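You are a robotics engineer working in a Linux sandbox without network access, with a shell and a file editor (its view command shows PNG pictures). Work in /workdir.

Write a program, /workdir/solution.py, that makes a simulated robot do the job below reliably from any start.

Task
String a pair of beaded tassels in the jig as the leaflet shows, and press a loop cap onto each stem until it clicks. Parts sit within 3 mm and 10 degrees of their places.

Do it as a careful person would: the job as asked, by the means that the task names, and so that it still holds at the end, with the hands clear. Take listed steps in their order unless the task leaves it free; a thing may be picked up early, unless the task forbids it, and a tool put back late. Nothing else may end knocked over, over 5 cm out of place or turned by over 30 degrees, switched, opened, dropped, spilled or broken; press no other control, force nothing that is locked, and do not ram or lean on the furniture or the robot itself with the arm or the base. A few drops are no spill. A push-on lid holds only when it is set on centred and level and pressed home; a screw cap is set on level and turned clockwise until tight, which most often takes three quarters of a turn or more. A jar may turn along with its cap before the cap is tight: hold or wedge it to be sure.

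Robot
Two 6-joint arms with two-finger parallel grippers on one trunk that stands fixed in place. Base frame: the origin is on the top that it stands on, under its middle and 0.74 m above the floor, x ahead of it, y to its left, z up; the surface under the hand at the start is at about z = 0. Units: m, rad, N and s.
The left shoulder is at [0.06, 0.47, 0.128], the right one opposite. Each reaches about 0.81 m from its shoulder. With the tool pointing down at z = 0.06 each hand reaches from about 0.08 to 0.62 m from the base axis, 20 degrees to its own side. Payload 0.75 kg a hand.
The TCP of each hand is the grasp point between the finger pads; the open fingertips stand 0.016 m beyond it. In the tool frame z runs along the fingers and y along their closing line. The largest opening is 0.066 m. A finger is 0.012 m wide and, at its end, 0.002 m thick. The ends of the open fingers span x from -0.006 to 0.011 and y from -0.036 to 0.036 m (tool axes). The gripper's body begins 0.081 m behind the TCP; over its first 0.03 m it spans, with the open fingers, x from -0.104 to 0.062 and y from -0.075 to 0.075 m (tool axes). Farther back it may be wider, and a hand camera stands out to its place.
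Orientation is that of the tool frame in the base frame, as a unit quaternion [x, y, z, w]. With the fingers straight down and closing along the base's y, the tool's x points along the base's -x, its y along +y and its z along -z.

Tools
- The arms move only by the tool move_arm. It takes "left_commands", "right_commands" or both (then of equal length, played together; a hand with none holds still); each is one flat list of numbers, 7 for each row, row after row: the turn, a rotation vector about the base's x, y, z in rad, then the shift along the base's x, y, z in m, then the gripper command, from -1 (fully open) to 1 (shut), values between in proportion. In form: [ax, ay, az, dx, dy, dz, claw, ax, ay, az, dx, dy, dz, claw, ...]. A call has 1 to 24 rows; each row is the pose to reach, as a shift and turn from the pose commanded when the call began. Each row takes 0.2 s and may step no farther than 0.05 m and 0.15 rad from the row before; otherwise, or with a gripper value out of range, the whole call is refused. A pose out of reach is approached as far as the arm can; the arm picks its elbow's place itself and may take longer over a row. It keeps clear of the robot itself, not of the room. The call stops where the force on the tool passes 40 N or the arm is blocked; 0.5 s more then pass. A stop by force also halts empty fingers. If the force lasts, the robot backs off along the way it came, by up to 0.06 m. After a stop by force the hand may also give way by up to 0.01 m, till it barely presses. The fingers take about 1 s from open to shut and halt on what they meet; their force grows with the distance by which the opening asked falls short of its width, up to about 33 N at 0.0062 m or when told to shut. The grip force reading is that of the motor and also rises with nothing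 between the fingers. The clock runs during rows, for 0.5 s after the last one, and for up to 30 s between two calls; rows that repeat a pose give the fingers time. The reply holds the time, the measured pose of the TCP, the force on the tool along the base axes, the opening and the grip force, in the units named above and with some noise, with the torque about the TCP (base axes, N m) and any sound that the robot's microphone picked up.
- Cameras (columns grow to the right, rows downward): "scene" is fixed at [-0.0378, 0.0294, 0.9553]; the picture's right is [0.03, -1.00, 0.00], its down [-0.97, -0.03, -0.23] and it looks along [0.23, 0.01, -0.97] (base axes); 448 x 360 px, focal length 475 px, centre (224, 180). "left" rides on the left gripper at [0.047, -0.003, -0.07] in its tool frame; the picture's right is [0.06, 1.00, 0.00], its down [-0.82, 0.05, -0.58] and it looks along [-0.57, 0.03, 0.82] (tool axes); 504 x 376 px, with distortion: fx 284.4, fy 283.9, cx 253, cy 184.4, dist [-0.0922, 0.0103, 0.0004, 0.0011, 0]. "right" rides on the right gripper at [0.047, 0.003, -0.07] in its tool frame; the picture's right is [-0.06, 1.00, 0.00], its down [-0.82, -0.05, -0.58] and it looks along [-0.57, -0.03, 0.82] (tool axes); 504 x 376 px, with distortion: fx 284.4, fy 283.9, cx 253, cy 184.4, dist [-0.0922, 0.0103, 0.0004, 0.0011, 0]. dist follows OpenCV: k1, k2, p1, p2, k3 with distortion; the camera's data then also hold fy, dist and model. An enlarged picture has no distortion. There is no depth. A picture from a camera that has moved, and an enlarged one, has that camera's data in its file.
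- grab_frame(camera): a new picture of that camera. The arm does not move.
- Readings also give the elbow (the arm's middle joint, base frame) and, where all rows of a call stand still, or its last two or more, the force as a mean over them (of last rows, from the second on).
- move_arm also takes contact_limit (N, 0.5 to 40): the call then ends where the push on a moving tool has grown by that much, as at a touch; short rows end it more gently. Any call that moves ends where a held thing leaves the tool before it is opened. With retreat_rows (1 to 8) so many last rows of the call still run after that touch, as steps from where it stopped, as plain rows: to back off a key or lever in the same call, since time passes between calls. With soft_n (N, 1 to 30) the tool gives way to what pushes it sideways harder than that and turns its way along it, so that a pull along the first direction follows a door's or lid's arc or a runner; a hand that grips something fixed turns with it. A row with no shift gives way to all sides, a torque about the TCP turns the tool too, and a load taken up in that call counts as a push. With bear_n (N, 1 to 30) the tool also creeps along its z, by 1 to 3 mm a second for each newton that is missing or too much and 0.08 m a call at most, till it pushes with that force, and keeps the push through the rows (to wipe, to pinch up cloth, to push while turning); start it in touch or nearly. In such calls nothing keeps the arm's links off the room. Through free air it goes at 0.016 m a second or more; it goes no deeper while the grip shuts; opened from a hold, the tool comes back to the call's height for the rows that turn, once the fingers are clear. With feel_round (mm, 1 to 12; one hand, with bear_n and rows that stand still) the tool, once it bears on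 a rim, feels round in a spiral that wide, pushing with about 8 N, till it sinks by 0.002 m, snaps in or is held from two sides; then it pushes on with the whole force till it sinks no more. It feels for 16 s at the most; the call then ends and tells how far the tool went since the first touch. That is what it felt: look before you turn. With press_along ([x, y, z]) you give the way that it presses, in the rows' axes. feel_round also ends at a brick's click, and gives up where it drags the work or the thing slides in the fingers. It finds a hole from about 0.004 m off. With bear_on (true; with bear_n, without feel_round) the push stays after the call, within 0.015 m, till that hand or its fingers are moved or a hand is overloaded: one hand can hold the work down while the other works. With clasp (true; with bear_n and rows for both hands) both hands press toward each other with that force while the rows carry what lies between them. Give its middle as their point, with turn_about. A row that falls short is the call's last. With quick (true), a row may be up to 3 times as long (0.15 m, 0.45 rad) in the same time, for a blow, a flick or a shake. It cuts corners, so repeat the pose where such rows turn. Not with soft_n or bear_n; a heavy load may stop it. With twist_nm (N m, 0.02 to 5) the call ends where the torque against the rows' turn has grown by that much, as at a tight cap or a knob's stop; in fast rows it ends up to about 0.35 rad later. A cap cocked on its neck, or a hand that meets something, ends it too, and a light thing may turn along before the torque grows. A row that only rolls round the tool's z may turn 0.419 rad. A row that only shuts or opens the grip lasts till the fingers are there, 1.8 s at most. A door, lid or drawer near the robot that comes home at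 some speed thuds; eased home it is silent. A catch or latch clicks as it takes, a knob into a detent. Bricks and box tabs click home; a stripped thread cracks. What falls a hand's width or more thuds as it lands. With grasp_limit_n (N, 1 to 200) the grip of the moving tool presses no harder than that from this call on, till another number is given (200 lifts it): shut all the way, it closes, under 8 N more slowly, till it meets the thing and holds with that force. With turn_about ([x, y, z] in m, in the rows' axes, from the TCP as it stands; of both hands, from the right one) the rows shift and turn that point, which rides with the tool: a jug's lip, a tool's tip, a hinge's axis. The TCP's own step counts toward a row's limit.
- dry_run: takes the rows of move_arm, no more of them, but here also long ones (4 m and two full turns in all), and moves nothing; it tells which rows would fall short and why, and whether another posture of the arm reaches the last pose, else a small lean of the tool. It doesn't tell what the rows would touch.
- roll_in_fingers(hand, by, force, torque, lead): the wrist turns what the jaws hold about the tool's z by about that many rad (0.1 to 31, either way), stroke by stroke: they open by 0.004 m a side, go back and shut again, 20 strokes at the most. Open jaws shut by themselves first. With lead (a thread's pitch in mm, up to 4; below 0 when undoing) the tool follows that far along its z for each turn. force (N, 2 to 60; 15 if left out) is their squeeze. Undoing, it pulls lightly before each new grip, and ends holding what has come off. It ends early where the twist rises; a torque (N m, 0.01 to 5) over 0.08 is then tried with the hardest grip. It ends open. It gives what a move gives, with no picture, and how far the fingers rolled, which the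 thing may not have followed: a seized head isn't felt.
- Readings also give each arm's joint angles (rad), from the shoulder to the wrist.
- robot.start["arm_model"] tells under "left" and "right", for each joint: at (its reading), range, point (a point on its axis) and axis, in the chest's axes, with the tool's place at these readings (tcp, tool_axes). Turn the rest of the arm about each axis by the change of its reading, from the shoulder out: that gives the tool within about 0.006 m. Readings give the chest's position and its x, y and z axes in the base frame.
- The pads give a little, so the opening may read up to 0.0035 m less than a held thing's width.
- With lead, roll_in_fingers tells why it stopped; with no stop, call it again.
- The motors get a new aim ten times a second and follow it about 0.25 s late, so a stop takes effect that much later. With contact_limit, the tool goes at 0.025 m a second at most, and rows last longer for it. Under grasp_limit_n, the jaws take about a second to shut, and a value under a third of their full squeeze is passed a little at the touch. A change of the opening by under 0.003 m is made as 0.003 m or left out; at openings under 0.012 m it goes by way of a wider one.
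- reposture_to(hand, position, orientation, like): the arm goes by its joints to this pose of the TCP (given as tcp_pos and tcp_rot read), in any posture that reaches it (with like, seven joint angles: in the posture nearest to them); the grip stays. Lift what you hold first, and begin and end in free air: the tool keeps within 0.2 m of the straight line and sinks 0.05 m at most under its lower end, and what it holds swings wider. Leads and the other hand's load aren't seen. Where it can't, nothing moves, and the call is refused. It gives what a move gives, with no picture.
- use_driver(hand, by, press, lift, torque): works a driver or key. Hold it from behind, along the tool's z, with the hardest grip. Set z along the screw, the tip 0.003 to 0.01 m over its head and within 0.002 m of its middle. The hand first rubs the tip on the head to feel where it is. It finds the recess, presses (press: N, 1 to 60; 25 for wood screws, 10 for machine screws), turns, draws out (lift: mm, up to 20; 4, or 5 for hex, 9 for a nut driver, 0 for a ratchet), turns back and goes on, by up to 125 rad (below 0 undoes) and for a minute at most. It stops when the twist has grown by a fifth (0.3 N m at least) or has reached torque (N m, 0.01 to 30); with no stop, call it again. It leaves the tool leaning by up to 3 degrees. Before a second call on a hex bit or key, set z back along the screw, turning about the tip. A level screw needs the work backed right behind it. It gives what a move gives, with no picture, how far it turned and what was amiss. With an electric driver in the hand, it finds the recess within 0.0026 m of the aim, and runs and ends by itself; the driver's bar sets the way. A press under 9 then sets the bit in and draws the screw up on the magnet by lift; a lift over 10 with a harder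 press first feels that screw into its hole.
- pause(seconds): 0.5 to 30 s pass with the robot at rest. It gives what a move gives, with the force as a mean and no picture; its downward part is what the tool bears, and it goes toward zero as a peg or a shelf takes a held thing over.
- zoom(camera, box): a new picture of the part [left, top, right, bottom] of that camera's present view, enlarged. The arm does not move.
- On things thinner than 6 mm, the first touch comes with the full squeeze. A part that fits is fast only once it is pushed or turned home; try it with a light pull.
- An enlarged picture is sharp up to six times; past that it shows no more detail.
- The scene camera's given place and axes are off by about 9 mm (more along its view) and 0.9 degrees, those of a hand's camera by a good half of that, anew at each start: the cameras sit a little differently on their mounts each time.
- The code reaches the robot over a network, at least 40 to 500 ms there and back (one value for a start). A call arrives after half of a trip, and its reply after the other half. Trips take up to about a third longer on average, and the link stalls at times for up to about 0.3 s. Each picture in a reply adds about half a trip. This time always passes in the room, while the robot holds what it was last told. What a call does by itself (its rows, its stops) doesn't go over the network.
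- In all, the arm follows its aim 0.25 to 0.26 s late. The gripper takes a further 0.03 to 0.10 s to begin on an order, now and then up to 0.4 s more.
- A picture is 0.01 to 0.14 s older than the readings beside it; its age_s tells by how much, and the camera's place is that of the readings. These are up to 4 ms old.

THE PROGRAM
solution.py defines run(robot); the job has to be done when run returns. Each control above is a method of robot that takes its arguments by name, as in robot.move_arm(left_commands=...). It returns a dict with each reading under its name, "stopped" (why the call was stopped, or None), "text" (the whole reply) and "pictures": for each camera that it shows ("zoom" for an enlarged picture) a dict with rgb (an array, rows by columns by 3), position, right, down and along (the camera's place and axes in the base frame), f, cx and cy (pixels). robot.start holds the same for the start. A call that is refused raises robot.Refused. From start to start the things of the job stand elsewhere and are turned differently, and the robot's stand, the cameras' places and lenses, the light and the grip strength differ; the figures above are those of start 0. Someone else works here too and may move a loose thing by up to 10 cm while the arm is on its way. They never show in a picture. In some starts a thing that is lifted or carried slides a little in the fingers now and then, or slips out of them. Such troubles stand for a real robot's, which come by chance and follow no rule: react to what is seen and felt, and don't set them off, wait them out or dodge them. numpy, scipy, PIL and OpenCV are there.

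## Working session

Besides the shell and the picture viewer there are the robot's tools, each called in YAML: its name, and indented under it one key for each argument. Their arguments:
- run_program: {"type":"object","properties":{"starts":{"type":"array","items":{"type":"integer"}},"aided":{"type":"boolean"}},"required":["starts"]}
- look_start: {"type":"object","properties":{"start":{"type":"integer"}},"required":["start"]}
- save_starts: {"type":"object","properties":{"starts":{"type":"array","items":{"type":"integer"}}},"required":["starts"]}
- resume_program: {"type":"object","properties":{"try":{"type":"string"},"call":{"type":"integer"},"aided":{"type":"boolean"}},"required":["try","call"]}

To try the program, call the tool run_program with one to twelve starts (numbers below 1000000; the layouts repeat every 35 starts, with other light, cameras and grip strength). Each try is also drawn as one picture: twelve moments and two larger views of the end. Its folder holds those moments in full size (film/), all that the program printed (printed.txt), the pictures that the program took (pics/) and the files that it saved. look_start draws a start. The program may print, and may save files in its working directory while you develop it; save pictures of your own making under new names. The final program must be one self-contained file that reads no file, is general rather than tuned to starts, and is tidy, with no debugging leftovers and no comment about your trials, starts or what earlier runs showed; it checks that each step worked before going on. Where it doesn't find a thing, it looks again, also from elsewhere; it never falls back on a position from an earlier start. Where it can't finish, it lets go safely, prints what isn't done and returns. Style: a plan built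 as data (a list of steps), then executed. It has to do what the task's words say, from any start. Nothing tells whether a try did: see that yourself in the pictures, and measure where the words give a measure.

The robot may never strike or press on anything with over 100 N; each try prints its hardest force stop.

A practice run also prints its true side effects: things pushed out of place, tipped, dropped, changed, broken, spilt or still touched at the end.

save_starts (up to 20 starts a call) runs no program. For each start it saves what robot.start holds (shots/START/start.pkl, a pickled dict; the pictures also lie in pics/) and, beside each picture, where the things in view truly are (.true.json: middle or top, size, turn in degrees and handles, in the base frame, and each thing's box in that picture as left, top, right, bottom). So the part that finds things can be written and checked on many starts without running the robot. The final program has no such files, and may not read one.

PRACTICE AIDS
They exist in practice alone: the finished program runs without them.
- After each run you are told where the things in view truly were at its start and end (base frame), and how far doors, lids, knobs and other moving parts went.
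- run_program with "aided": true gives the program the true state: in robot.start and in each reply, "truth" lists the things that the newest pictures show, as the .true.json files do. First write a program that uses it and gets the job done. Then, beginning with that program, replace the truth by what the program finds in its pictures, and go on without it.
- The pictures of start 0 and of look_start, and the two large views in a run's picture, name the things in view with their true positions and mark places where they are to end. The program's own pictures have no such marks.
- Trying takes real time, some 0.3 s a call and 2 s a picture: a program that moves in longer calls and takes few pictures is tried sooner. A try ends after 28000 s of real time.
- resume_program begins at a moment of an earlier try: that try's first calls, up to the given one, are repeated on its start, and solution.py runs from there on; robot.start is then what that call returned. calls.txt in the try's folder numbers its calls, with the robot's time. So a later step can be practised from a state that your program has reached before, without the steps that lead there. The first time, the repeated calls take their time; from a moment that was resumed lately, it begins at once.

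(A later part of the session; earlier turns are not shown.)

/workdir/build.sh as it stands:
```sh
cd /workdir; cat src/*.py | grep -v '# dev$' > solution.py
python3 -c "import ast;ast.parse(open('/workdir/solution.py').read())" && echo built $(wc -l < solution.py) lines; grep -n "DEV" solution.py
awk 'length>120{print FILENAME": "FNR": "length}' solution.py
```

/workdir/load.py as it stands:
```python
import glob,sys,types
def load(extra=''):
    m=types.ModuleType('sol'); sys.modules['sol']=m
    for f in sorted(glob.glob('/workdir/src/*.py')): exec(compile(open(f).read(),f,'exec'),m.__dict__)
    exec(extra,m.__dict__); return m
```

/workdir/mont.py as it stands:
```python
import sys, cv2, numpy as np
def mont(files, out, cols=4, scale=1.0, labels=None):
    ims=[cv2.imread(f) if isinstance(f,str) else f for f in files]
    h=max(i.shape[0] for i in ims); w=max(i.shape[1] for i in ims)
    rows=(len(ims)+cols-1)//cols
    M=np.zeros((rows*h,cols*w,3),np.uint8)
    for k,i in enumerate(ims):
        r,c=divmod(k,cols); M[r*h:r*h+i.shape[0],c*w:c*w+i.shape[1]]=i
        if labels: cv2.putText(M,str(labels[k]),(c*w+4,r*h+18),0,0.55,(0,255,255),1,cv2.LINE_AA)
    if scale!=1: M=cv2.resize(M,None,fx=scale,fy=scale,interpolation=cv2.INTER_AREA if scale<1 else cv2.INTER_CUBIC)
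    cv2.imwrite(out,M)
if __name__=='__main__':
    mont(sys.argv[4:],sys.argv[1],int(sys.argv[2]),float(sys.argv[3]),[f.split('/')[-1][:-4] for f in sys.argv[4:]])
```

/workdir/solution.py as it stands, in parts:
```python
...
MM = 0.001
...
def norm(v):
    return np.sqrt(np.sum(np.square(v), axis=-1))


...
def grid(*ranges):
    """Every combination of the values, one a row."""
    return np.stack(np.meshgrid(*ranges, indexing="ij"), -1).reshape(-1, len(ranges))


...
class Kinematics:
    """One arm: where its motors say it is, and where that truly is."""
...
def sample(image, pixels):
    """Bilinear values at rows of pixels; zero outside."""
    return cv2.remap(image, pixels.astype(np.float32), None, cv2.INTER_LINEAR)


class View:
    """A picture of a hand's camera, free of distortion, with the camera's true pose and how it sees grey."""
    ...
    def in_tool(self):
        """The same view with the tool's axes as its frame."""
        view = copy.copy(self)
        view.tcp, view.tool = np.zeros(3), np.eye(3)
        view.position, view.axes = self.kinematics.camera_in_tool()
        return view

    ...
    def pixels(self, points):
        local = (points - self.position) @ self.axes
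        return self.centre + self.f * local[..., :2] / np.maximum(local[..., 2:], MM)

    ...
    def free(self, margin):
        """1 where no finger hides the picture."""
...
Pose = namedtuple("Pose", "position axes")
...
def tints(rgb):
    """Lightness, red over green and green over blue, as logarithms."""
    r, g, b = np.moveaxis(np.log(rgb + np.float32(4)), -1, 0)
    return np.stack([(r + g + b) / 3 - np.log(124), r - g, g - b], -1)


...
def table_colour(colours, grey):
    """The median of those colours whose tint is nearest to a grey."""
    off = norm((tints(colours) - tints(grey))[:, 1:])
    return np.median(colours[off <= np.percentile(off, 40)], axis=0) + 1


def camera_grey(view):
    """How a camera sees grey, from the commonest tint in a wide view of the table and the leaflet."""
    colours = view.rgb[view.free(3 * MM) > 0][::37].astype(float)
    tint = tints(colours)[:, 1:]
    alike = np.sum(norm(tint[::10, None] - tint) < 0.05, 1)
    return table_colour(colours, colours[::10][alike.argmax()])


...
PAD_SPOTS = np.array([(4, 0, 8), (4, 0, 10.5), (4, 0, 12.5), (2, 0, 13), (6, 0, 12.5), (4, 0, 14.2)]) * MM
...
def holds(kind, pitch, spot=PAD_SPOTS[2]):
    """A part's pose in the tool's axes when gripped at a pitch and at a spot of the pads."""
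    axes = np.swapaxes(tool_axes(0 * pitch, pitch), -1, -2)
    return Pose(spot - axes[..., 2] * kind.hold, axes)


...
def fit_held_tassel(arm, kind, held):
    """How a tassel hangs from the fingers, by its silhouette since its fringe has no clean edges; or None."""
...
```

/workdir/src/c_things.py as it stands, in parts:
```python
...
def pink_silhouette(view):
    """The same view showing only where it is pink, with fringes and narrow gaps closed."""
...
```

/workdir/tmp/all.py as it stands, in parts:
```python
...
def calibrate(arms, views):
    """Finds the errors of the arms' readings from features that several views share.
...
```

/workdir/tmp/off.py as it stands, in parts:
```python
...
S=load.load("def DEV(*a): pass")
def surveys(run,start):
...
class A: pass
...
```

```bash
cat /tmp/bash_jobs.1000/59e642915c60/stdout /tmp/bash_jobs.1000/59e642915c60/stderr
```

```text
051_start255 jig 0.61 0.60 boards 2 2 parts 18 18
043_start222 jig 0.62 0.63 boards 2 2 parts 22 23
     old only stone spacer [ 163. -418.    1.] 0.54
     new only stone spacer [454. 143.   9.] 0.73
     new only pearl [ 163. -428.   10.] 0.54
043_start224 jig 0.60 0.61 boards 2 2 parts 21 21
043_start226 jig 0.68 0.69 boards 2 2 parts 19 19
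     old only stone spacer [497. 171.  11.] 0.58
     new only stone spacer [495. 161.  10.] 0.95
043_start228 jig 0.61 0.61 boards 2 2 parts 23 23
     old only pearl [573. 326.  10.] 0.43
     old only stone spacer [273.  99.  23.] 0.37
     new only pearl [573. 324.  15.] 0.43
     new only stone spacer [276.  93.  23.] 0.30
043_start230 jig 0.62 0.64 boards 2 2 parts 19 19
     old only bell cap [274. -36.   8.] 0.87
     old only stone spacer [237. -37.   4.] 0.56
     old only stone spacer [173. 419.  10.] 0.49
     new only loop cap [274. -30.   3.] 0.80
     new only pearl [237. -40.  11.] 0.56
     new only stone spacer [176. 432.  12.] 0.41
043_start232 jig 0.68 0.68 boards 2 2 parts 21 22
     new only pearl [516. -76.   8.] 0.30
044_start234 jig 0.59 0.59 boards 2 2 parts 22 23
     new only pearl [134.  40.  25.] 0.35
044_start236 jig 0.61 0.61 boards 2 2 parts 21 22
     old only spare bead [ 252. -168.   18.] 0.75
     old only stone spacer [295. -50.  15.] 0.65
     old only stone spacer [219.  97.  17.] 0.31
     new only spare bead [ 259. -163.   19.] 0.73
     new only stone spacer [293. -52.  11.] 0.55
     new only stone spacer [213.  95.  27.] 0.36
     new only stone spacer [ 159. -421.   12.] 0.34
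044_start238 jig 0.58 0.59 boards 2 2 parts 21 21
044_start240 jig 0.59 0.59 boards 2 2 parts 19 20
     old only pearl [204. -45.  23.] 0.41
     new only stone spacer [205. -43.  20.] 0.43
     new only stone spacer [206. 129.  28.] 0.37
044_start242 jig 0.71 0.70 boards 2 2 parts 21 20
     old only stone spacer [425. 208.  10.] 0.79
     old only stone spacer [ 493. -196.   10.] 0.57
     old only stone spacer [ 167. -427.    9.] 0.39
     new only stone spacer [ 499. -199.   10.] 0.68
     new only pearl [ 167. -434.    9.] 0.39
044_start244 jig 0.67 0.68 boards 2 2 parts 20 21
     new only stone spacer [ 168. -443.    6.] 0.38

real	13m45.599s
user	26m16.865s
sys	0m25.062s
```

```bash
cd /workdir; cat > tmp/t255b.py <<'E'
from off import *
run,start='051_start255',255
st=pickle.load(open(f'shots/{start}/start.pkl','rb'))
K=S.KINDS;MM=S.MM;h='right'; kin=S.Kinematics(st,h)
grey=S.camera_grey(S.View(st['pictures'][h],kin,0.0659)); print('grey',grey)
held=S.holds(K['tassel'],np.array(3*S.DEG),S.PAD_SPOTS[0])
for n in ('090','098'):
    f=f'runs/{run}/pics/{n}_zoom.json'; p=json.load(open(f)); p['rgb']=cv2.imread(f[:-5]+'.png')[...,::-1].copy()
    v=S.View(p,kin,0.001,grey); a=A(); a.zoom=lambda *x:v; a.pose=lambda:S.Pose(v.tcp,v.tool)
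    log=[]; S.DEV=lambda *x:log.append(x)
    f=S.fit_held_tassel(a,K['tassel'],held); fo=log[-1][2]
    vt=v.in_tool(); head=fo.position+fo.axes[:,2]*25*MM
    spots=head+16*MM*S.grid(*[np.linspace(-0.5,0.5,12)]*2)@vt.axes.T[:2]
    t=S.tints(S.sample(vt.rgb,vt.pixels(spots[None]))[0]*(120/grey)); print(n,f is not None,fo.score,np.round(fo.position*1e3,1),np.percentile(t,[10,50,90],axis=0).round(2).tolist())
# every saved start: the new grey against the old one
d=[]
for f in sorted(glob.glob('shots/*/start.pkl')):
    st=pickle.load(open(f,'rb'))
    for h in S.HANDS:
        v=S.View(st['pictures'][h],S.Kinematics(st,h),0.0659); c=v.rgb[v.free(3*MM)>0][::37].astype(float)
        old,new=S.table_colour(c,np.full(3,120.)),S.camera_grey(v)
        d.append((S.norm((S.tints(old)-S.tints(new))[1:]),f,h,old,new))
d.sort(key=lambda r:-r[0]); print(len(d)); [print(round(r[0],3),*r[1:]) for r in d[:6]]
E
export PYTHONPATH=.:tmp:$PYTHONPATH; OMP_NUM_THREADS=1 python3 tmp/t255b.py; sh build.sh; cp -r src old/src_052; cp solution.py old/solution_052.py
```

```text
grey [103. 139. 159.]
090 True 0.46042654682863365 [-12.2  -3.6  93. ] [[-0.72, 0.47, -0.45], [-0.51, 0.71, -0.33], [-0.25, 0.82, -0.11]]
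098 True 0.5061602110573485 [-11.4  -3.5  92.8] [[-0.69, 0.54, -0.37], [-0.54, 0.63, -0.3], [-0.35, 0.71, -0.16]]
198
0.225 shots/255/start.pkl right [107.  123.5 119. ] [103. 139. 159.]
0.048 shots/210/start.pkl left [228. 242. 242.] [172.  185.5 177. ]
0.045 shots/18/start.pkl right [249. 238. 212.] [216. 207. 176.]
0.044 shots/131/start.pkl left [203. 199. 188.] [157. 154. 139.]
0.042 shots/8/start.pkl left [173. 164. 154.] [168. 156. 141.]
0.042 shots/166/start.pkl left [230. 225. 220.] [165. 160. 150.]
built 2164 lines
```

```bash
cd /workdir; cat > tmp/t255b.py <<'E'
from off import *
run,start='051_start255',255
st,kins,sv=surveys(run,start)
greys={kins[h]:S.camera_grey(S.View(st['pictures'][h],kins[h],0.0659)) for h in S.HANDS}
views=[S.View(p,k,0.0659,greys[k]) for p,k in sv[0]]
S.calibrate([kins[h] for h in S.HANDS],views)
K=S.KINDS;MM=S.MM;h='right'; kin=kins[h]; grey=greys[kin]; print(kin.errors[12:].round(4))
held=S.holds(K['tassel'],np.array(3*S.DEG),S.PAD_SPOTS[0]); ims=[]
for n in ('090','098'):
    f=f'runs/{run}/pics/{n}_zoom.json'; p=json.load(open(f)); p['rgb']=cv2.imread(f[:-5]+'.png')[...,::-1].copy()
    v=S.View(p,kin,0.001,grey); a=A(); a.zoom=lambda *x:v; a.pose=lambda:S.Pose(v.tcp,v.tool)
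    log=[]; S.DEV=lambda *x:log.append(x)
    f=S.fit_held_tassel(a,K['tassel'],held); fo=log[-1][2]
    print(n,f is not None,fo.score,np.round(fo.position*1e3,1))
    ims+=[S.pink_silhouette(v).rgb,np.clip(v.rgb*(120/grey),0,255).astype(np.uint8)[...,::-1]]
import mont; mont.mont(ims,'tmp/m.png',4,0.7)
E
export PYTHONPATH=.:tmp:$PYTHONPATH; OMP_NUM_THREADS=1 python3 tmp/t255b.py
```

```text
[-0.001   0.0093  0.0089  0.0061  0.0043  0.0061]
090 True 0.627567395938178 [-5.8 -0.4 94.6]
098 True 0.6114082086381584 [-5.5 -0.3 94.3]
```

View /workdir/tmp/m.png

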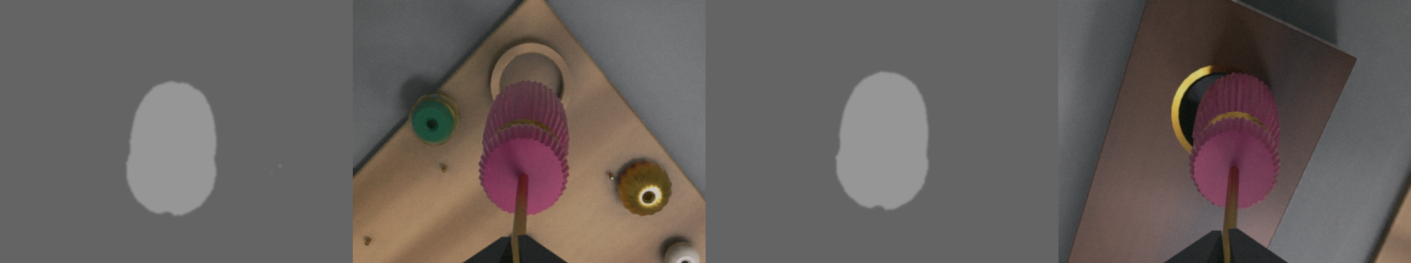

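run_program:
  starts: [267,269,270,271,272,273,274,275,276,277,278,280]

```text
start 267: the program ran to its end; ended at 839 s after 551 calls; force stops 0; side effects: none; picture: runs/053_start267/film.png
truly, at the start (base frame, m): tassel jig middle [0.291, 0.064, 0.021], turned 19.0 degrees; pink tassel middle [0.359, 0.361, 0.09], turned 90.0 degrees; brass bell cap middle [0.233, 0.3, 0.016], turned 160.0 degrees; pink silk ball middle [0.382, 0.318, 0.02], turned 1.0 degrees; green drum bead middle [0.243, 0.196, 0.01], turned -12.0 degrees; pearl bead middle [0.282, 0.319, 0.015], turned 110.0 degrees; pink tassel middle [0.359, -0.181, 0.09], turned 90.0 degrees; brass bell cap middle [0.303, -0.181, 0.016], turned 90.0 degrees; pink silk ball middle [0.247, -0.125, 0.02], turned 90.0 degrees; stone spacer middle [0.328, -0.032, 0.005], turned -150.0 degrees; green drum bead middle [0.423, -0.127, 0.011], turned -132.0 degrees; stone spacer middle [0.359, -0.069, 0.013], turned 90.0 degrees; pearl bead middle [0.247, -0.181, 0.015], turned 90.0 degrees; brass loop cap middle [0.341, 0.258, 0.015], turned -78.0 degrees; brass loop cap middle [0.281, -0.114, 0.015], turned 99.0 degrees; red drum bead middle [0.303, -0.069, 0.019], turned 90.0 degrees
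truly, at the end (base frame, m): tassel jig middle [0.291, 0.064, 0.021], turned 19.0 degrees; pink tassel middle [0.338, 0.08, 0.096], turned 44.0 degrees; brass bell cap middle [0.338, 0.08, 0.084], turned 130.0 degrees; pink silk ball middle [0.339, 0.08, 0.103], turned -19.0 degrees; stone spacer middle [0.338, 0.08, 0.15], turned 151.0 degrees; green drum bead middle [0.339, 0.08, 0.135], turned 57.0 degrees; stone spacer middle [0.338, 0.081, 0.119], turned 113.0 degrees; pearl bead middle [0.338, 0.08, 0.162], turned 94.0 degrees; pink tassel middle [0.243, 0.048, 0.096], turned 133.0 degrees; brass bell cap middle [0.244, 0.049, 0.084], turned -12.0 degrees; pink silk ball middle [0.243, 0.048, 0.103], turned 28.0 degrees; stone spacer middle [0.243, 0.048, 0.15], turned -154.0 degrees; green drum bead middle [0.243, 0.049, 0.135], turned 150.0 degrees; stone spacer middle [0.243, 0.049, 0.119], turned -33.0 degrees; pearl bead middle [0.243, 0.048, 0.162], turned 90.0 degrees; brass loop cap middle [0.338, 0.08, 0.182], turned 19.0 degrees
Both tassels are strung and both caps have clicked.

start 269: the program ran to its end; ended at 805 s after 529 calls; force stops 0; side effects: none; picture: runs/053_start269/film.png
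truly, at the start (base frame, m): tassel jig middle [0.198, -0.009, 0.021], turned 156.0 degrees; pink tassel middle [0.309, 0.311, 0.09], turned 90.0 degrees; brass bell cap middle [0.253, 0.311, 0.016], turned 90.0 degrees; pink silk ball middle [0.309, 0.255, 0.02], turned 90.0 degrees; green drum bead middle [0.197, 0.186, 0.019], turned 149.0 degrees; stone spacer middle [0.309, 0.199, 0.013], turned 90.0 degrees; pink tassel middle [0.309, -0.231, 0.09], turned 90.0 degrees; brass bell cap middle [0.221, -0.248, 0.016], turned 71.0 degrees; pink silk ball middle [0.197, -0.175, 0.02], turned 90.0 degrees; stone spacer middle [0.271, -0.197, 0.013], turned -168.0 degrees; green drum bead middle [0.309, -0.175, 0.019], turned 90.0 degrees; stone spacer middle [0.345, -0.127, 0.005], turned -15.0 degrees; pearl bead middle [0.162, -0.251, 0.007], turned -123.0 degrees; brass loop cap middle [0.265, 0.164, 0.01], turned -93.0 degrees; brass loop cap middle [0.266, -0.163, 0.015], turned 80.0 degrees; blue silk ball middle [0.253, 0.199, 0.02], turned 90.0 degrees
truly, at the end (base frame, m): tassel jig middle [0.198, -0.009, 0.021], turned 156.0 degrees; pink tassel middle [0.152, 0.011, 0.096], turned 14.0 degrees; brass bell cap middle [0.152, 0.011, 0.084], turned 46.0 degrees; pink silk ball middle [0.152, 0.012, 0.103], turned 10.0 degrees; stone spacer middle [0.153, 0.012, 0.15], turned -34.0 degrees; green drum bead middle [0.152, 0.012, 0.135], turned 127.0 degrees; stone spacer middle [0.152, 0.011, 0.119], turned 46.0 degrees; pearl bead middle [0.153, 0.011, 0.162], turned 93.0 degrees; pink tassel middle [0.244, -0.029, 0.096], turned 125.0 degrees; brass bell cap middle [0.244, -0.029, 0.084], turned 88.0 degrees; pink silk ball middle [0.243, -0.03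, 0.103], turned 53.0 degrees; green drum bead middle [0.244, -0.03, 0.135], turned 105.0 degrees; stone spacer middle [0.244, -0.029, 0.15], turned 1.0 degrees; pearl bead middle [0.243, -0.029, 0.162], turned -123.0 degrees; brass loop cap middle [0.152, 0.011, 0.182], turned -24.0 degrees; brass loop cap middle [0.244, -0.029, 0.182], turned -24.0 degrees
Both tassels are strung and both caps have clicked.

start 270: the program ran to its end; ended at 1024 s after 617 calls; force stops 0; side effects: none; picture: runs/053_start270/film.png
truly, at the start (base frame, m): tassel jig middle [0.258, -0.007, 0.021], turned 50.0 degrees; pink tassel middle [0.309, 0.261, 0.09], turned 90.0 degrees; brass bell cap middle [0.235, 0.199, 0.016], turned 86.0 degrees; pink silk ball middle [0.335, 0.211, 0.02], turned 50.0 degrees; stone spacer middle [0.16, 0.212, 0.009], turned -92.0 degrees; green drum bead middle [0.228, 0.263, 0.019], turned 17.0 degrees; stone spacer middle [0.317, 0.137, 0.013], turned -4.0 degrees; pearl bead middle [0.11, 0.229, 0.007], turned 23.0 degrees; pink tassel middle [0.309, -0.281, 0.09], turned 90.0 degrees; brass bell cap middle [0.162, -0.181, 0.012], turned -93.0 degrees; pink silk ball middle [0.176, -0.127, 0.012], turned -170.0 degrees; stone spacer middle [0.256, -0.215, 0.013], turned 133.0 degrees; green drum bead middle [0.261, -0.289, 0.019], turned -26.0 degrees; stone spacer middle [0.329, -0.152, 0.013], turned -130.0 degrees; pearl bead middle [0.206, -0.303, 0.015], turned -48.0 degrees; brass loop cap middle [0.163, 0.131, 0.01], turned -172.0 degrees
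truly, at the end (base frame, m): tassel jig middle [0.258, -0.007, 0.021], turned 50.0 degrees; pink tassel middle [0.29, 0.032, 0.096], turned 44.0 degrees; brass bell cap middle [0.29, 0.031, 0.084], turned 78.0 degrees; pink silk ball middle [0.29, 0.032, 0.103], turned 23.0 degrees; stone spacer middle [0.29, 0.032, 0.15], turned -159.0 degrees; green drum bead middle [0.29, 0.031, 0.135], turned -5.0 degrees; stone spacer middle [0.29, 0.032, 0.119], turned -23.0 degrees; pearl bead middle [0.29, 0.032, 0.162], turned 37.0 degrees; pink tassel middle [0.226, -0.046, 0.096], turned 137.0 degrees; brass bell cap middle [0.226, -0.045, 0.084], turned -173.0 degrees; pink silk ball middle [0.226, -0.045, 0.103], turned -163.0 degrees; stone spacer middle [0.227, -0.045, 0.119], turned 141.0 degrees; green drum bead middle [0.227, -0.045, 0.135], turned -21.0 degrees; stone spacer middle [0.227, -0.045, 0.15], turned -107.0 degrees; pearl bead middle [0.226, -0.046, 0.162], turned -31.0 degrees; brass loop cap middle [0.29, 0.032, 0.182], turned -130.0 degrees
Both tassels are strung and both caps have clicked.

start 271: the program ran to its end; ended at 875 s after 495 calls; force stops 0; side effects: none; picture: runs/053_start271/film.png
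truly, at the start (base frame, m): tassel jig middle [0.25, 0.014, 0.021], turned -36.0 degrees; pink tassel middle [0.309, 0.261, 0.09], turned 90.0 degrees; brass bell cap middle [0.281, 0.203, 0.016], turned 150.0 degrees; pink silk ball middle [0.378, 0.211, 0.012], turned 65.0 degrees; stone spacer middle [0.199, 0.218, 0.013], turned 14.0 degrees; green drum bead middle [0.211, 0.274, 0.019], turned 108.0 degrees; stone spacer middle [0.262, 0.297, 0.005], turned 180.0 degrees; pearl bead middle [0.162, 0.241, 0.007], turned -171.0 degrees; pink tassel middle [0.309, -0.281, 0.09], turned 90.0 degrees; brass bell cap middle [0.265, -0.316, 0.013], turned 23.0 degrees; pink silk ball middle [0.22, -0.229, 0.02], turned -1.0 degrees; stone spacer middle [0.197, -0.169, 0.013], turned 90.0 degrees; green drum bead middle [0.309, -0.225, 0.019], turned 90.0 degrees; stone spacer middle [0.309, -0.169, 0.013], turned 90.0 degrees; brass loop cap middle [0.212, 0.119, 0.011], turned -100.0 degrees; brass loop cap middle [0.236, -0.266, 0.015], turned 48.0 degrees
truly, at the end (base frame, m): tassel jig middle [0.25, 0.014, 0.021], turned -36.0 degrees; pink tassel middle [0.209, 0.043, 0.096], turned 63.0 degrees; brass bell cap middle [0.209, 0.044, 0.084], turned 136.0 degrees; pink silk ball middle [0.209, 0.044, 0.103], turned 21.0 degrees; stone spacer middle [0.209, 0.044, 0.119], turned 17.0 degrees; green drum bead middle [0.21, 0.043, 0.135], turned 78.0 degrees; stone spacer middle [0.21, 0.043, 0.15], turned 139.0 degrees; pearl bead middle [0.209, 0.043, 0.162], turned 177.0 degrees; pink tassel middle [0.308, -0.281, 0.09], turned 87.0 degrees; brass bell cap middle [0.265, -0.316, 0.013], turned 23.0 degrees; pink silk ball middle [0.22, -0.229, 0.02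], turned -1.0 degrees; stone spacer middle [0.197, -0.169, 0.013], turned 90.0 degrees; green drum bead middle [0.309, -0.225, 0.019], turned 90.0 degrees; stone spacer middle [0.309, -0.169, 0.013], turned 90.0 degrees; brass loop cap middle [0.209, 0.043, 0.182], turned 145.0 degrees; brass loop cap middle [0.238, -0.268, 0.015], turned -33.0 degrees
Trouble on the right stem: no tassel could be found and taken.
Trouble on the right stem: no tassel could be found and taken.
Trouble on the right stem: no tassel could be found and taken.
Trouble on the right stem: no tassel could be found and taken.
Trouble on the right stem: no tassel could be found and taken.
Trouble on the right stem: no tassel could be found and taken.
Trouble on the right stem: no tassel could be found and taken.
Not done on the right stem: set the tassel in place.
Not done on the right stem: set the bell cap in place.
Not done on the right stem: set the silk ball in place.
Not done on the right stem: set the stone spacer in place.
Not done on the right stem: set the drum bead in place.
Not done on the right stem: set the stone spacer in place.
Not done on the right stem: set the pearl in place.
Not done on the right stem: set the loop cap on.
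Not done on the right stem: turn the loop and press the cap home.

start 272: the program ran to its end; ended at 924 s after 534 calls; force stops 0; side effects: none; picture: runs/053_start272/film.png
truly, at the start (base frame, m): tassel jig middle [0.206, 0.099, 0.021], turned -1.0 degrees; pink tassel middle [0.309, 0.311, 0.09], turned 90.0 degrees; brass bell cap middle [0.262, 0.295, 0.016], turned -156.0 degrees; pink silk ball middle [0.309, 0.255, 0.02], turned 90.0 degrees; stone spacer middle [0.145, 0.299, 0.005], turned -67.0 degrees; stone spacer middle [0.341, 0.202, 0.009], turned 165.0 degrees; pearl bead middle [0.091, 0.301, 0.007], turned -165.0 degrees; pink tassel middle [0.308, -0.225, 0.09], turned 91.0 degrees; brass bell cap middle [0.252, -0.226, 0.016], turned 91.0 degrees; pink silk ball middle [0.194, -0.171, 0.02], turned 91.0 degrees; stone spacer middle [0.193, -0.115, 0.013], turned 91.0 degrees; green drum bead middle [0.306, -0.169, 0.019], turned 91.0 degrees; stone spacer middle [0.325, -0.121, 0.013], turned -54.0 degrees; pearl bead middle [0.208, -0.276, 0.008], turned -30.0 degrees; brass loop cap middle [0.25, -0.17, 0.02], turned 91.0 degrees; red drum bead middle [0.249, -0.114, 0.019], turned 91.0 degrees
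truly, at the end (base frame, m): tassel jig middle [0.206, 0.099, 0.021], turned -1.0 degrees; pink tassel middle [0.256, 0.098, 0.096], turned 55.0 degrees; brass bell cap middle [0.256, 0.098, 0.084], turned 175.0 degrees; pink silk ball middle [0.256, 0.098, 0.103], turned 75.0 degrees; stone spacer middle [0.257, 0.099, 0.119], turned -64.0 degrees; green drum bead middle [0.257, 0.099, 0.135], turned -116.0 degrees; stone spacer middle [0.256, 0.099, 0.15], turned 134.0 degrees; pearl bead middle [0.257, 0.098, 0.162], turned -145.0 degrees; pink tassel middle [0.156, 0.099, 0.096], turned -142.0 degrees; brass bell cap middle [0.156, 0.1, 0.084], turned -4.0 degrees; pink silk ball middle [0.155, 0.099, 0.103], turned -113.0 degrees; stone spacer middle [0.156, 0.099, 0.119], turned -92.0 degrees; green drum bead middle [0.156, 0.099, 0.135], turned -152.0 degrees; stone spacer middle [0.156, 0.099, 0.15], turned -160.0 degrees; pearl bead middle [0.156, 0.099, 0.162], turned 24.0 degrees; brass loop cap middle [0.256, 0.098, 0.182], turned 180.0 degrees
Both tassels are strung and both caps have clicked.

start 273: the program ran to its end; ended at 942 s after 583 calls; force stops 0; side effects: none; picture: runs/053_start273/film.png
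truly, at the start (base frame, m): tassel jig middle [0.295, -0.037, 0.021], turned 169.0 degrees; pink tassel middle [0.359, 0.261, 0.09], turned 90.0 degrees; brass bell cap middle [0.303, 0.261, 0.016], turned 90.0 degrees; pink silk ball middle [0.359, 0.205, 0.02], turned 90.0 degrees; stone spacer middle [0.211, 0.233, 0.005], turned -55.0 degrees; green drum bead middle [0.298, 0.108, 0.011], turned 111.0 degrees; stone spacer middle [0.395, 0.156, 0.005], turned 61.0 degrees; pearl bead middle [0.272, 0.212, 0.015], turned 107.0 degrees; pink tassel middle [0.362, -0.284, 0.09], turned 90.0 degrees; brass bell cap middle [0.306, -0.284, 0.016], turned 90.0 degrees; pink silk ball middle [0.225, -0.126, 0.012], turned -86.0 degrees; stone spacer middle [0.251, -0.172, 0.013], turned 90.0 degrees; green drum bead middle [0.363, -0.228, 0.019], turned 90.0 degrees; stone spacer middle [0.385, -0.15, 0.013], turned 149.0 degrees; pearl bead middle [0.224, -0.296, 0.015], turned 163.0 degrees; brass loop cap middle [0.338, 0.143, 0.015], turned -128.0 degrees
truly, at the end (base frame, m): tassel jig middle [0.295, -0.037, 0.021], turned 169.0 degrees; pink tassel middle [0.246, -0.028, 0.096], turned 25.0 degrees; brass bell cap middle [0.246, -0.027, 0.084], turned 132.0 degrees; pink silk ball middle [0.246, -0.028, 0.103], turned 60.0 degrees; stone spacer middle [0.247, -0.027, 0.119], turned -106.0 degrees; green drum bead middle [0.246, -0.027, 0.135], turned 22.0 degrees; stone spacer middle [0.246, -0.027, 0.15], turned 22.0 degrees; pearl bead middle [0.246, -0.027, 0.162], turned 58.0 degrees; pink tassel middle [0.344, -0.046, 0.096], turned 91.0 degrees; brass bell cap middle [0.344, -0.046, 0.084], turned 71.0 degrees; pink silk ball middle [0.344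, -0.046, 0.103], turned -30.0 degrees; stone spacer middle [0.344, -0.046, 0.119], turned 72.0 degrees; green drum bead middle [0.345, -0.046, 0.135], turned 164.0 degrees; stone spacer middle [0.344, -0.046, 0.15], turned 89.0 degrees; pearl bead middle [0.344, -0.047, 0.162], turned 164.0 degrees; brass loop cap middle [0.246, -0.028, 0.182], turned -11.0 degrees
Both tassels are strung and both caps have clicked.

start 274: the program ran to its end; ended at 1043 s after 557 calls; force stops 0; side effects: none; picture: runs/053_start274/film.png
truly, at the start (base frame, m): tassel jig middle [0.295, -0.101, 0.021], turned 6.0 degrees; pink tassel middle [0.359, 0.211, 0.09], turned 90.0 degrees; brass bell cap middle [0.293, 0.23, 0.016], turned -4.0 degrees; pink silk ball middle [0.359, 0.155, 0.02], turned 90.0 degrees; stone spacer middle [0.264, 0.166, 0.013], turned -52.0 degrees; green drum bead middle [0.247, 0.211, 0.019], turned 90.0 degrees; stone spacer middle [0.359, 0.099, 0.013], turned 90.0 degrees; pearl bead middle [0.122, 0.189, 0.007], turned -131.0 degrees; pink tassel middle [0.359, -0.331, 0.09], turned 90.0 degrees; brass bell cap middle [0.299, -0.367, 0.012], turned -161.0 degrees; pink silk ball middle [0.247, -0.275, 0.02], turned 90.0 degrees; stone spacer middle [0.313, -0.176, 0.005], turned 117.0 degrees; green drum bead middle [0.354, -0.255, 0.019], turned 10.0 degrees; stone spacer middle [0.382, -0.194, 0.013], turned 144.0 degrees; pearl bead middle [0.247, -0.331, 0.015], turned 90.0 degrees; brass loop cap middle [0.231, 0.115, 0.015], turned -26.0 degrees
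truly, at the end (base frame, m): tassel jig middle [0.295, -0.101, 0.021], turned 6.0 degrees; pink tassel middle [0.246, -0.106, 0.096], turned 12.0 degrees; brass bell cap middle [0.245, -0.106, 0.084], turned 25.0 degrees; pink silk ball middle [0.246, -0.106, 0.103], turned 68.0 degrees; stone spacer middle [0.246, -0.106, 0.119], turned -36.0 degrees; green drum bead middle [0.245, -0.106, 0.135], turned -13.0 degrees; stone spacer middle [0.246, -0.106, 0.15], turned 89.0 degrees; pearl bead middle [0.246, -0.106, 0.162], turned 3.0 degrees; pink tassel middle [0.345, -0.096, 0.096], turned 121.0 degrees; brass bell cap middle [0.345, -0.096, 0.084], turned -61.0 degrees; pink silk ball middle [0.345, -0.096, 0.103], turned 86.0 degrees; stone spacer middle [0.345, -0.097, 0.15], turned 135.0 degrees; green drum bead middle [0.345, -0.096, 0.135], turned 29.0 degrees; stone spacer middle [0.345, -0.096, 0.119], turned 158.0 degrees; pearl bead middle [0.345, -0.096, 0.162], turned 109.0 degrees; brass loop cap middle [0.246, -0.106, 0.182], turned -175.0 degrees
Both tassels are strung and both caps have clicked.

start 275: the program ran to its end; ended at 1716 s after 798 calls; force stops 0; side effects: none; picture: runs/053_start275/film.png
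truly, at the start (base frame, m): tassel jig middle [0.233, 0.04, 0.021], turned -90.0 degrees; pink tassel middle [0.309, 0.311, 0.09], turned 90.0 degrees; brass bell cap middle [0.189, 0.237, 0.016], turned 162.0 degrees; pink silk ball middle [0.309, 0.255, 0.02], turned 90.0 degrees; stone spacer middle [0.242, 0.258, 0.013], turned 138.0 degrees; green drum bead middle [0.197, 0.311, 0.019], turned 90.0 degrees; stone spacer middle [0.342, 0.175, 0.009], turned -140.0 degrees; pink tassel middle [0.307, -0.247, 0.09], turned 88.0 degrees; brass bell cap middle [0.251, -0.245, 0.016], turned 88.0 degrees; pink silk ball middle [0.207, -0.155, 0.02], turned -128.0 degrees; stone spacer middle [0.267, -0.075, 0.005], turned 36.0 degrees; green drum bead middle [0.319, -0.198, 0.019], turned 119.0 degrees; stone spacer middle [0.311, -0.135, 0.013], turned 88.0 degrees; pearl bead middle [0.195, -0.243, 0.015], turned 88.0 degrees; brass loop cap middle [0.277, -0.19, 0.015], turned 103.0 degrees; tassel leaflet middle [0.511, 0.04, 0.133], turned -86.0 degrees
truly, at the end (base frame, m): tassel jig middle [0.233, 0.04, 0.021], turned -90.0 degrees; pink tassel middle [0.233, 0.09, 0.096], turned 59.0 degrees; brass bell cap middle [0.233, 0.09, 0.084], turned 163.0 degrees; pink silk ball middle [0.233, 0.089, 0.104], turned 57.0 degrees; stone spacer middle [0.233, 0.09, 0.12], turned 98.0 degrees; green drum bead middle [0.233, -0.011, 0.135], turned 108.0 degrees; stone spacer middle [0.336, 0.176, 0.005], turned -149.0 degrees; pearl bead middle [0.093, 0.28, 0.007], turned -166.0 degrees; pink tassel middle [0.233, -0.01, 0.096], turned 155.0 degrees; brass bell cap middle [0.233, -0.01, 0.084], turned 121.0 degrees; pink silk ball middle [0.233, -0.01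, 0.103], turned -59.0 degrees; stone spacer middle [0.233, -0.009, 0.15], turned 42.0 degrees; green drum bead middle [0.233, 0.09, 0.135], turned 165.0 degrees; stone spacer middle [0.233, -0.01, 0.119], turned 100.0 degrees; pearl bead middle [0.233, -0.01, 0.162], turned 72.0 degrees; brass loop cap middle [0.214, 0.356, 0.006], turned 61.0 degrees
Trouble on the left stem: no stone spacer could be found and taken.
Trouble on the left stem: no stone spacer could be found and taken.
Trouble on the left stem: no stone spacer could be found and taken.
Trouble on the left stem: no stone spacer could be found and taken.
Trouble on the left stem: no stone spacer could be found and taken.
Trouble on the left stem: no stone spacer could be found and taken.
Trouble on the left stem: no stone spacer could be found and taken.
Not done on the left stem: set the stone spacer in place.
Not done on the left stem: set the pearl in place.
Not done on the left stem: set the loop cap on.
Not done on the left stem: turn the loop and press the cap home.

start 276: the program ran to its end; ended at 1076 s after 628 calls; force stops 0; side effects: none; picture: runs/053_start276/film.png
truly, at the start (base frame, m): tassel jig middle [0.191, 0.058, 0.021], turned 60.0 degrees; pink tassel middle [0.309, 0.311, 0.09], turned 90.0 degrees; brass bell cap middle [0.253, 0.311, 0.016], turned 90.0 degrees; pink silk ball middle [0.309, 0.255, 0.02], turned 90.0 degrees; stone spacer middle [0.081, 0.266, 0.005], turned -37.0 degrees; green drum bead middle [0.197, 0.311, 0.019], turned 90.0 degrees; stone spacer middle [0.341, 0.194, 0.009], turned 141.0 degrees; pearl bead middle [0.253, 0.255, 0.015], turned 90.0 degrees; pink tassel middle [0.309, -0.231, 0.09], turned 90.0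 degrees; brass bell cap middle [0.236, -0.266, 0.013], turned 80.0 degrees; pink silk ball middle [0.189, -0.078, 0.012], turned -81.0 degrees; stone spacer middle [0.176, -0.186, 0.013], turned 174.0 degrees; green drum bead middle [0.304, -0.165, 0.019], turned 65.0 degrees; stone spacer middle [0.307, -0.087, 0.009], turned -37.0 degrees; pearl bead middle [0.179, -0.277, 0.008], turned 42.0 degrees; brass loop cap middle [0.176, 0.213, 0.015], turned 94.0 degrees
truly, at the end (base frame, m): tassel jig middle [0.191, 0.058, 0.021], turned 60.0 degrees; pink tassel middle [0.217, 0.102, 0.096], turned 15.0 degrees; brass bell cap middle [0.217, 0.102, 0.084], turned 32.0 degrees; pink silk ball middle [0.217, 0.101, 0.103], turned 15.0 degrees; stone spacer middle [0.217, 0.102, 0.15], turned -58.0 degrees; green drum bead middle [0.217, 0.102, 0.135], turned 45.0 degrees; stone spacer middle [0.217, 0.102, 0.119], turned 78.0 degrees; pearl bead middle [0.217, 0.101, 0.162], turned 46.0 degrees; pink tassel middle [0.165, 0.015, 0.096], turned -176.0 degrees; brass bell cap middle [0.165, 0.015, 0.084], turned -65.0 degrees; pink silk ball middle [0.165, 0.015, 0.103], turned 14.0 degrees; stone spacer middle [0.165, 0.015, 0.119], turned 173.0 degrees; green drum bead middle [0.165, 0.016, 0.135], turned 112.0 degrees; stone spacer middle [0.165, 0.015, 0.15], turned -31.0 degrees; pearl bead middle [0.165, 0.015, 0.162], turned 77.0 degrees; brass loop cap middle [0.165, 0.015, 0.182], turned 60.0 degrees
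Both tassels are strung and both caps have clicked.

start 277: the program ran to its end; ended at 933 s after 592 calls; force stops 0; side effects: none; picture: runs/053_start277/film.png
truly, at the start (base frame, m): tassel jig middle [0.265, 0.114, 0.021], turned 19.0 degrees; pink tassel middle [0.359, 0.361, 0.09], turned 90.0 degrees; brass bell cap middle [0.295, 0.387, 0.016], turned -165.0 degrees; pink silk ball middle [0.359, 0.305, 0.02], turned 90.0 degrees; stone spacer middle [0.213, 0.354, 0.008], turned 21.0 degrees; green drum bead middle [0.246, 0.268, 0.019], turned -83.0 degrees; stone spacer middle [0.359, 0.249, 0.013], turned 90.0 degrees; pearl bead middle [0.107, 0.305, 0.007], turned -96.0 degrees; pink tassel middle [0.359, -0.181, 0.09], turned 90.0 degrees; brass bell cap middle [0.379, -0.116, 0.016], turned 174.0 degrees; pink silk ball middle [0.26, -0.139, 0.02], turned -21.0 degrees; stone spacer middle [0.261, -0.051, 0.013], turned 63.0 degrees; green drum bead middle [0.249, -0.218, 0.011], turned 171.0 degrees; stone spacer middle [0.354, -0.05, 0.013], turned 39.0 degrees; pearl bead middle [0.247, -0.181, 0.015], turned 90.0 degrees; brass loop cap middle [0.262, 0.227, 0.015], turned -38.0 degrees
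truly, at the end (base frame, m): tassel jig middle [0.265, 0.114, 0.021], turned 19.0 degrees; pink tassel middle [0.312, 0.13, 0.096], turned 64.0 degrees; brass bell cap middle [0.313, 0.131, 0.084], turned 174.0 degrees; pink silk ball middle [0.312, 0.13, 0.103], turned 67.0 degrees; stone spacer middle [0.312, 0.13, 0.15], turned 99.0 degrees; green drum bead middle [0.313, 0.13, 0.135], turned -70.0 degrees; stone spacer middle [0.313, 0.13, 0.119], turned 74.0 degrees; pearl bead middle [0.312, 0.131, 0.162], turned -65.0 degrees; pink tassel middle [0.218, 0.098, 0.096], turned 136.0 degrees; brass bell cap middle [0.218, 0.097, 0.084], turned 85.0 degrees; pink silk ball middle [0.217, 0.098, 0.103], turned -38.0 degrees; stone spacer middle [0.217, 0.097, 0.119], turned -61.0 degrees; green drum bead middle [0.217, 0.097, 0.135], turned 168.0 degrees; stone spacer middle [0.217, 0.097, 0.15], turned 60.0 degrees; pearl bead middle [0.217, 0.098, 0.162], turned 121.0 degrees; brass loop cap middle [0.312, 0.13, 0.182], turned -160.0 degrees
Both tassels are strung and both caps have clicked.

start 278: the program ran to its end; ended at 855 s after 540 calls; force stops 0; side effects: none; picture: runs/053_start278/film.png
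truly, at the start (base frame, m): tassel jig middle [0.238, -0.029, 0.021], turned -171.0 degrees; pink tassel middle [0.359, 0.261, 0.09], turned 90.0 degrees; brass bell cap middle [0.303, 0.261, 0.016], turned 90.0 degrees; pink silk ball middle [0.359, 0.205, 0.02], turned 90.0 degrees; stone spacer middle [0.154, 0.235, 0.005], turned 47.0 degrees; green drum bead middle [0.247, 0.261, 0.019], turned 90.0 degrees; stone spacer middle [0.359, 0.149, 0.013], turned 90.0 degrees; pearl bead middle [0.229, 0.218, 0.015], turned -131.0 degrees; pink tassel middle [0.359, -0.281, 0.09], turned 90.0 degrees; brass bell cap middle [0.303, -0.281, 0.016], turned 90.0 degrees; pink silk ball middle [0.251, -0.126, 0.012], turned 137.0 degrees; stone spacer middle [0.246, -0.192, 0.013], turned -60.0 degrees; green drum bead middle [0.253, -0.29, 0.019], turned 104.0 degrees; stone spacer middle [0.365, -0.133, 0.005], turned -27.0 degrees; pearl bead middle [0.204, -0.23, 0.008], turned 51.0 degrees; brass loop cap middle [0.234, 0.107, 0.007], turned -57.0 degrees
truly, at the end (base frame, m): tassel jig middle [0.238, -0.029, 0.021], turned -171.0 degrees; pink tassel middle [0.288, -0.021, 0.096], turned 87.0 degrees; brass bell cap middle [0.288, -0.021, 0.084], turned -72.0 degrees; pink silk ball middle [0.288, -0.02, 0.103], turned -179.0 degrees; stone spacer middle [0.287, -0.02, 0.15], turned 63.0 degrees; green drum bead middle [0.288, -0.02, 0.135], turned 86.0 degrees; stone spacer middle [0.288, -0.02, 0.119], turned 145.0 degrees; pearl bead middle [0.288, -0.021, 0.162], turned -146.0 degrees; pink tassel middle [0.188, -0.036, 0.096], turned 172.0 degrees; brass bell cap middle [0.188, -0.036, 0.084], turned 153.0 degrees; pink silk ball middle [0.188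, -0.036, 0.103], turned -159.0 degrees; stone spacer middle [0.188, -0.035, 0.119], turned 3.0 degrees; green drum bead middle [0.188, -0.035, 0.135], turned -177.0 degrees; stone spacer middle [0.188, -0.036, 0.15], turned 39.0 degrees; pearl bead middle [0.188, -0.036, 0.162], turned -20.0 degrees; brass loop cap middle [0.288, -0.021, 0.182], turned 9.0 degrees
Both tassels are strung and both caps have clicked.

start 280: the program ran to its end; ended at 881 s after 575 calls; force stops 0; side effects: none; picture: runs/053_start280/film.png
truly, at the start (base frame, m): tassel jig middle [0.235, -0.016, 0.021], turned -4.0 degrees; pink tassel middle [0.309, 0.311, 0.09], turned 90.0 degrees; brass bell cap middle [0.163, 0.329, 0.013], turned 24.0 degrees; pink silk ball middle [0.125, 0.253, 0.012], turned -116.0 degrees; stone spacer middle [0.209, 0.268, 0.013], turned -146.0 degrees; green drum bead middle [0.17, 0.157, 0.011], turned 159.0 degrees; stone spacer middle [0.343, 0.215, 0.008], turned -29.0 degrees; pearl bead middle [0.253, 0.255, 0.015], turned 90.0 degrees; pink tassel middle [0.309, -0.231, 0.09], turned 90.0 degrees; brass bell cap middle [0.253, -0.231, 0.016], turned 90.0 degrees; pink silk ball middle [0.231, -0.189, 0.02], turned 3.0 degrees; stone spacer middle [0.175, -0.163, 0.013], turned -81.0 degrees; green drum bead middle [0.313, -0.151, 0.019], turned 27.0 degrees; stone spacer middle [0.161, -0.247, 0.005], turned 127.0 degrees; pearl bead middle [0.197, -0.231, 0.015], turned 90.0 degrees; brass loop cap middle [0.238, -0.077, 0.006], turned 44.0 degrees
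truly, at the end (base frame, m): tassel jig middle [0.235, -0.016, 0.021], turned -4.0 degrees; pink tassel middle [0.186, -0.012, 0.096], turned 70.0 degrees; brass bell cap middle [0.186, -0.012, 0.084], turned 85.0 degrees; pink silk ball middle [0.185, -0.012, 0.103], turned 39.0 degrees; stone spacer middle [0.186, -0.012, 0.119], turned 170.0 degrees; green drum bead middle [0.185, -0.012, 0.135], turned 128.0 degrees; stone spacer middle [0.186, -0.012, 0.15], turned -84.0 degrees; pearl bead middle [0.186, -0.012, 0.162], turned -4.0 degrees; pink tassel middle [0.285, -0.019, 0.096], turned 88.0 degrees; brass bell cap middle [0.285, -0.019, 0.084], turned 73.0 degrees; pink silk ball middle [0.285, -0.02, 0.103], turned -57.0 degrees; green drum bead middle [0.285, -0.019, 0.135], turned 44.0 degrees; stone spacer middle [0.285, -0.019, 0.15], turned 114.0 degrees; pearl bead middle [0.285, -0.019, 0.162], turned 124.0 degrees; brass loop cap middle [0.186, -0.012, 0.182], turned -4.0 degrees; brass loop cap middle [0.285, -0.019, 0.182], turned -4.0 degrees
Both tassels are strung and both caps have clicked.
```

```bash
cd /workdir; ls; ls runs | tail -30; cat runs/053_start271/printed.txt | head -60; echo; cat runs/053_start275/printed.txt | head -60; wc -l src/*
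```

```text
__pycache__
an.py
an2.py
an3.py
build.sh
calls.py
dev.py
devlog.py
ed.py
exp1.py
exp2.py
exp3.py
exp4.py
exp5.py
exp7.py
exp8.py
exp9.py
full.py
kin.py
load.py
mk.sh
mk_near.py
mont.py
near.py
old
opt_survey.py
pics
plot_lay.py
probe.py
rec.py
rep.py
res.py
runs
seg.sh
sfm.py
shots
show.sh
solution.py
src
start0
sv.py
t_bell.py
t_big.py
t_cal.py
t_col.py
t_det.py
t_err.py
t_fing.py
t_fit.py
t_fr.py
t_fr2.py
t_grip.py
t_ht.py
t_k.py
t_mc.py
t_moved.py
t_near.py
t_ov.py
t_plan.py
t_rep.py
t_rod.py
t_scene.py
t_shape.py
t_shots.py
t_st.py
t_tas.py
t_tip.py
t_touch.py
t_x.py
tab.py
tas.py
tmp
viz.py
vw.py
049_start252
049_start253
049_start254
049_start260
049_start268
049_start279
051_start255
051_start256
051_start257
051_start258
051_start259
051_start261
051_start262
051_start263
051_start264
051_start265
051_start266
051_start279
053_start267
053_start269
053_start270
053_start271
053_start272
053_start273
053_start274
053_start275
053_start276
053_start277
053_start278
053_start280
Trouble on the right stem: no tassel could be found and taken.
Trouble on the right stem: no tassel could be found and taken.
Trouble on the right stem: no tassel could be found and taken.
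Trouble on the right stem: no tassel could be found and taken.
Trouble on the right stem: no tassel could be found and taken.
Trouble on the right stem: no tassel could be found and taken.
Trouble on the right stem: no tassel could be found and taken.
Not done on the right stem: set the tassel in place.
Not done on the right stem: set the bell cap in place.
Not done on the right stem: set the silk ball in place.
Not done on the right stem: set the stone spacer in place.
Not done on the right stem: set the drum bead in place.
Not done on the right stem: set the stone spacer in place.
Not done on the right stem: set the pearl in place.
Not done on the right stem: set the loop cap on.
Not done on the right stem: turn the loop and press the cap home.

Trouble on the left stem: no stone spacer could be found and taken.
Trouble on the left stem: no stone spacer could be found and taken.
Trouble on the left stem: no stone spacer could be found and taken.
Trouble on the left stem: no stone spacer could be found and taken.
Trouble on the left stem: no stone spacer could be found and taken.
Trouble on the left stem: no stone spacer could be found and taken.
Trouble on the left stem: no stone spacer could be found and taken.
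Not done on the left stem: set the stone spacer in place.
Not done on the left stem: set the pearl in place.
Not done on the left stem: set the loop cap on.
Not done on the left stem: turn the loop and press the cap home.
    83 src/a_base.py
   168 src/b_kin.py
   130 src/c_cal.py
   191 src/c_fit.py
   130 src/c_things.py
   172 src/c_u_scene.py
   173 src/d_arm.py
    94 src/e_room.py
   253 src/e_stock.py
   186 src/f_grasp.py
   189 src/g_look.py
   237 src/h_skills.py
    83 src/i_cap.py
    95 src/j_job.py
  2184 total
```

save_starts:
  starts: [271,275]

```text
shots/271: start.pkl, pics/000_scene.true.json, pics/000_right.true.json, pics/000_left.true.json
shots/275: start.pkl, pics/000_scene.true.json, pics/000_right.true.json, pics/000_left.true.json
```

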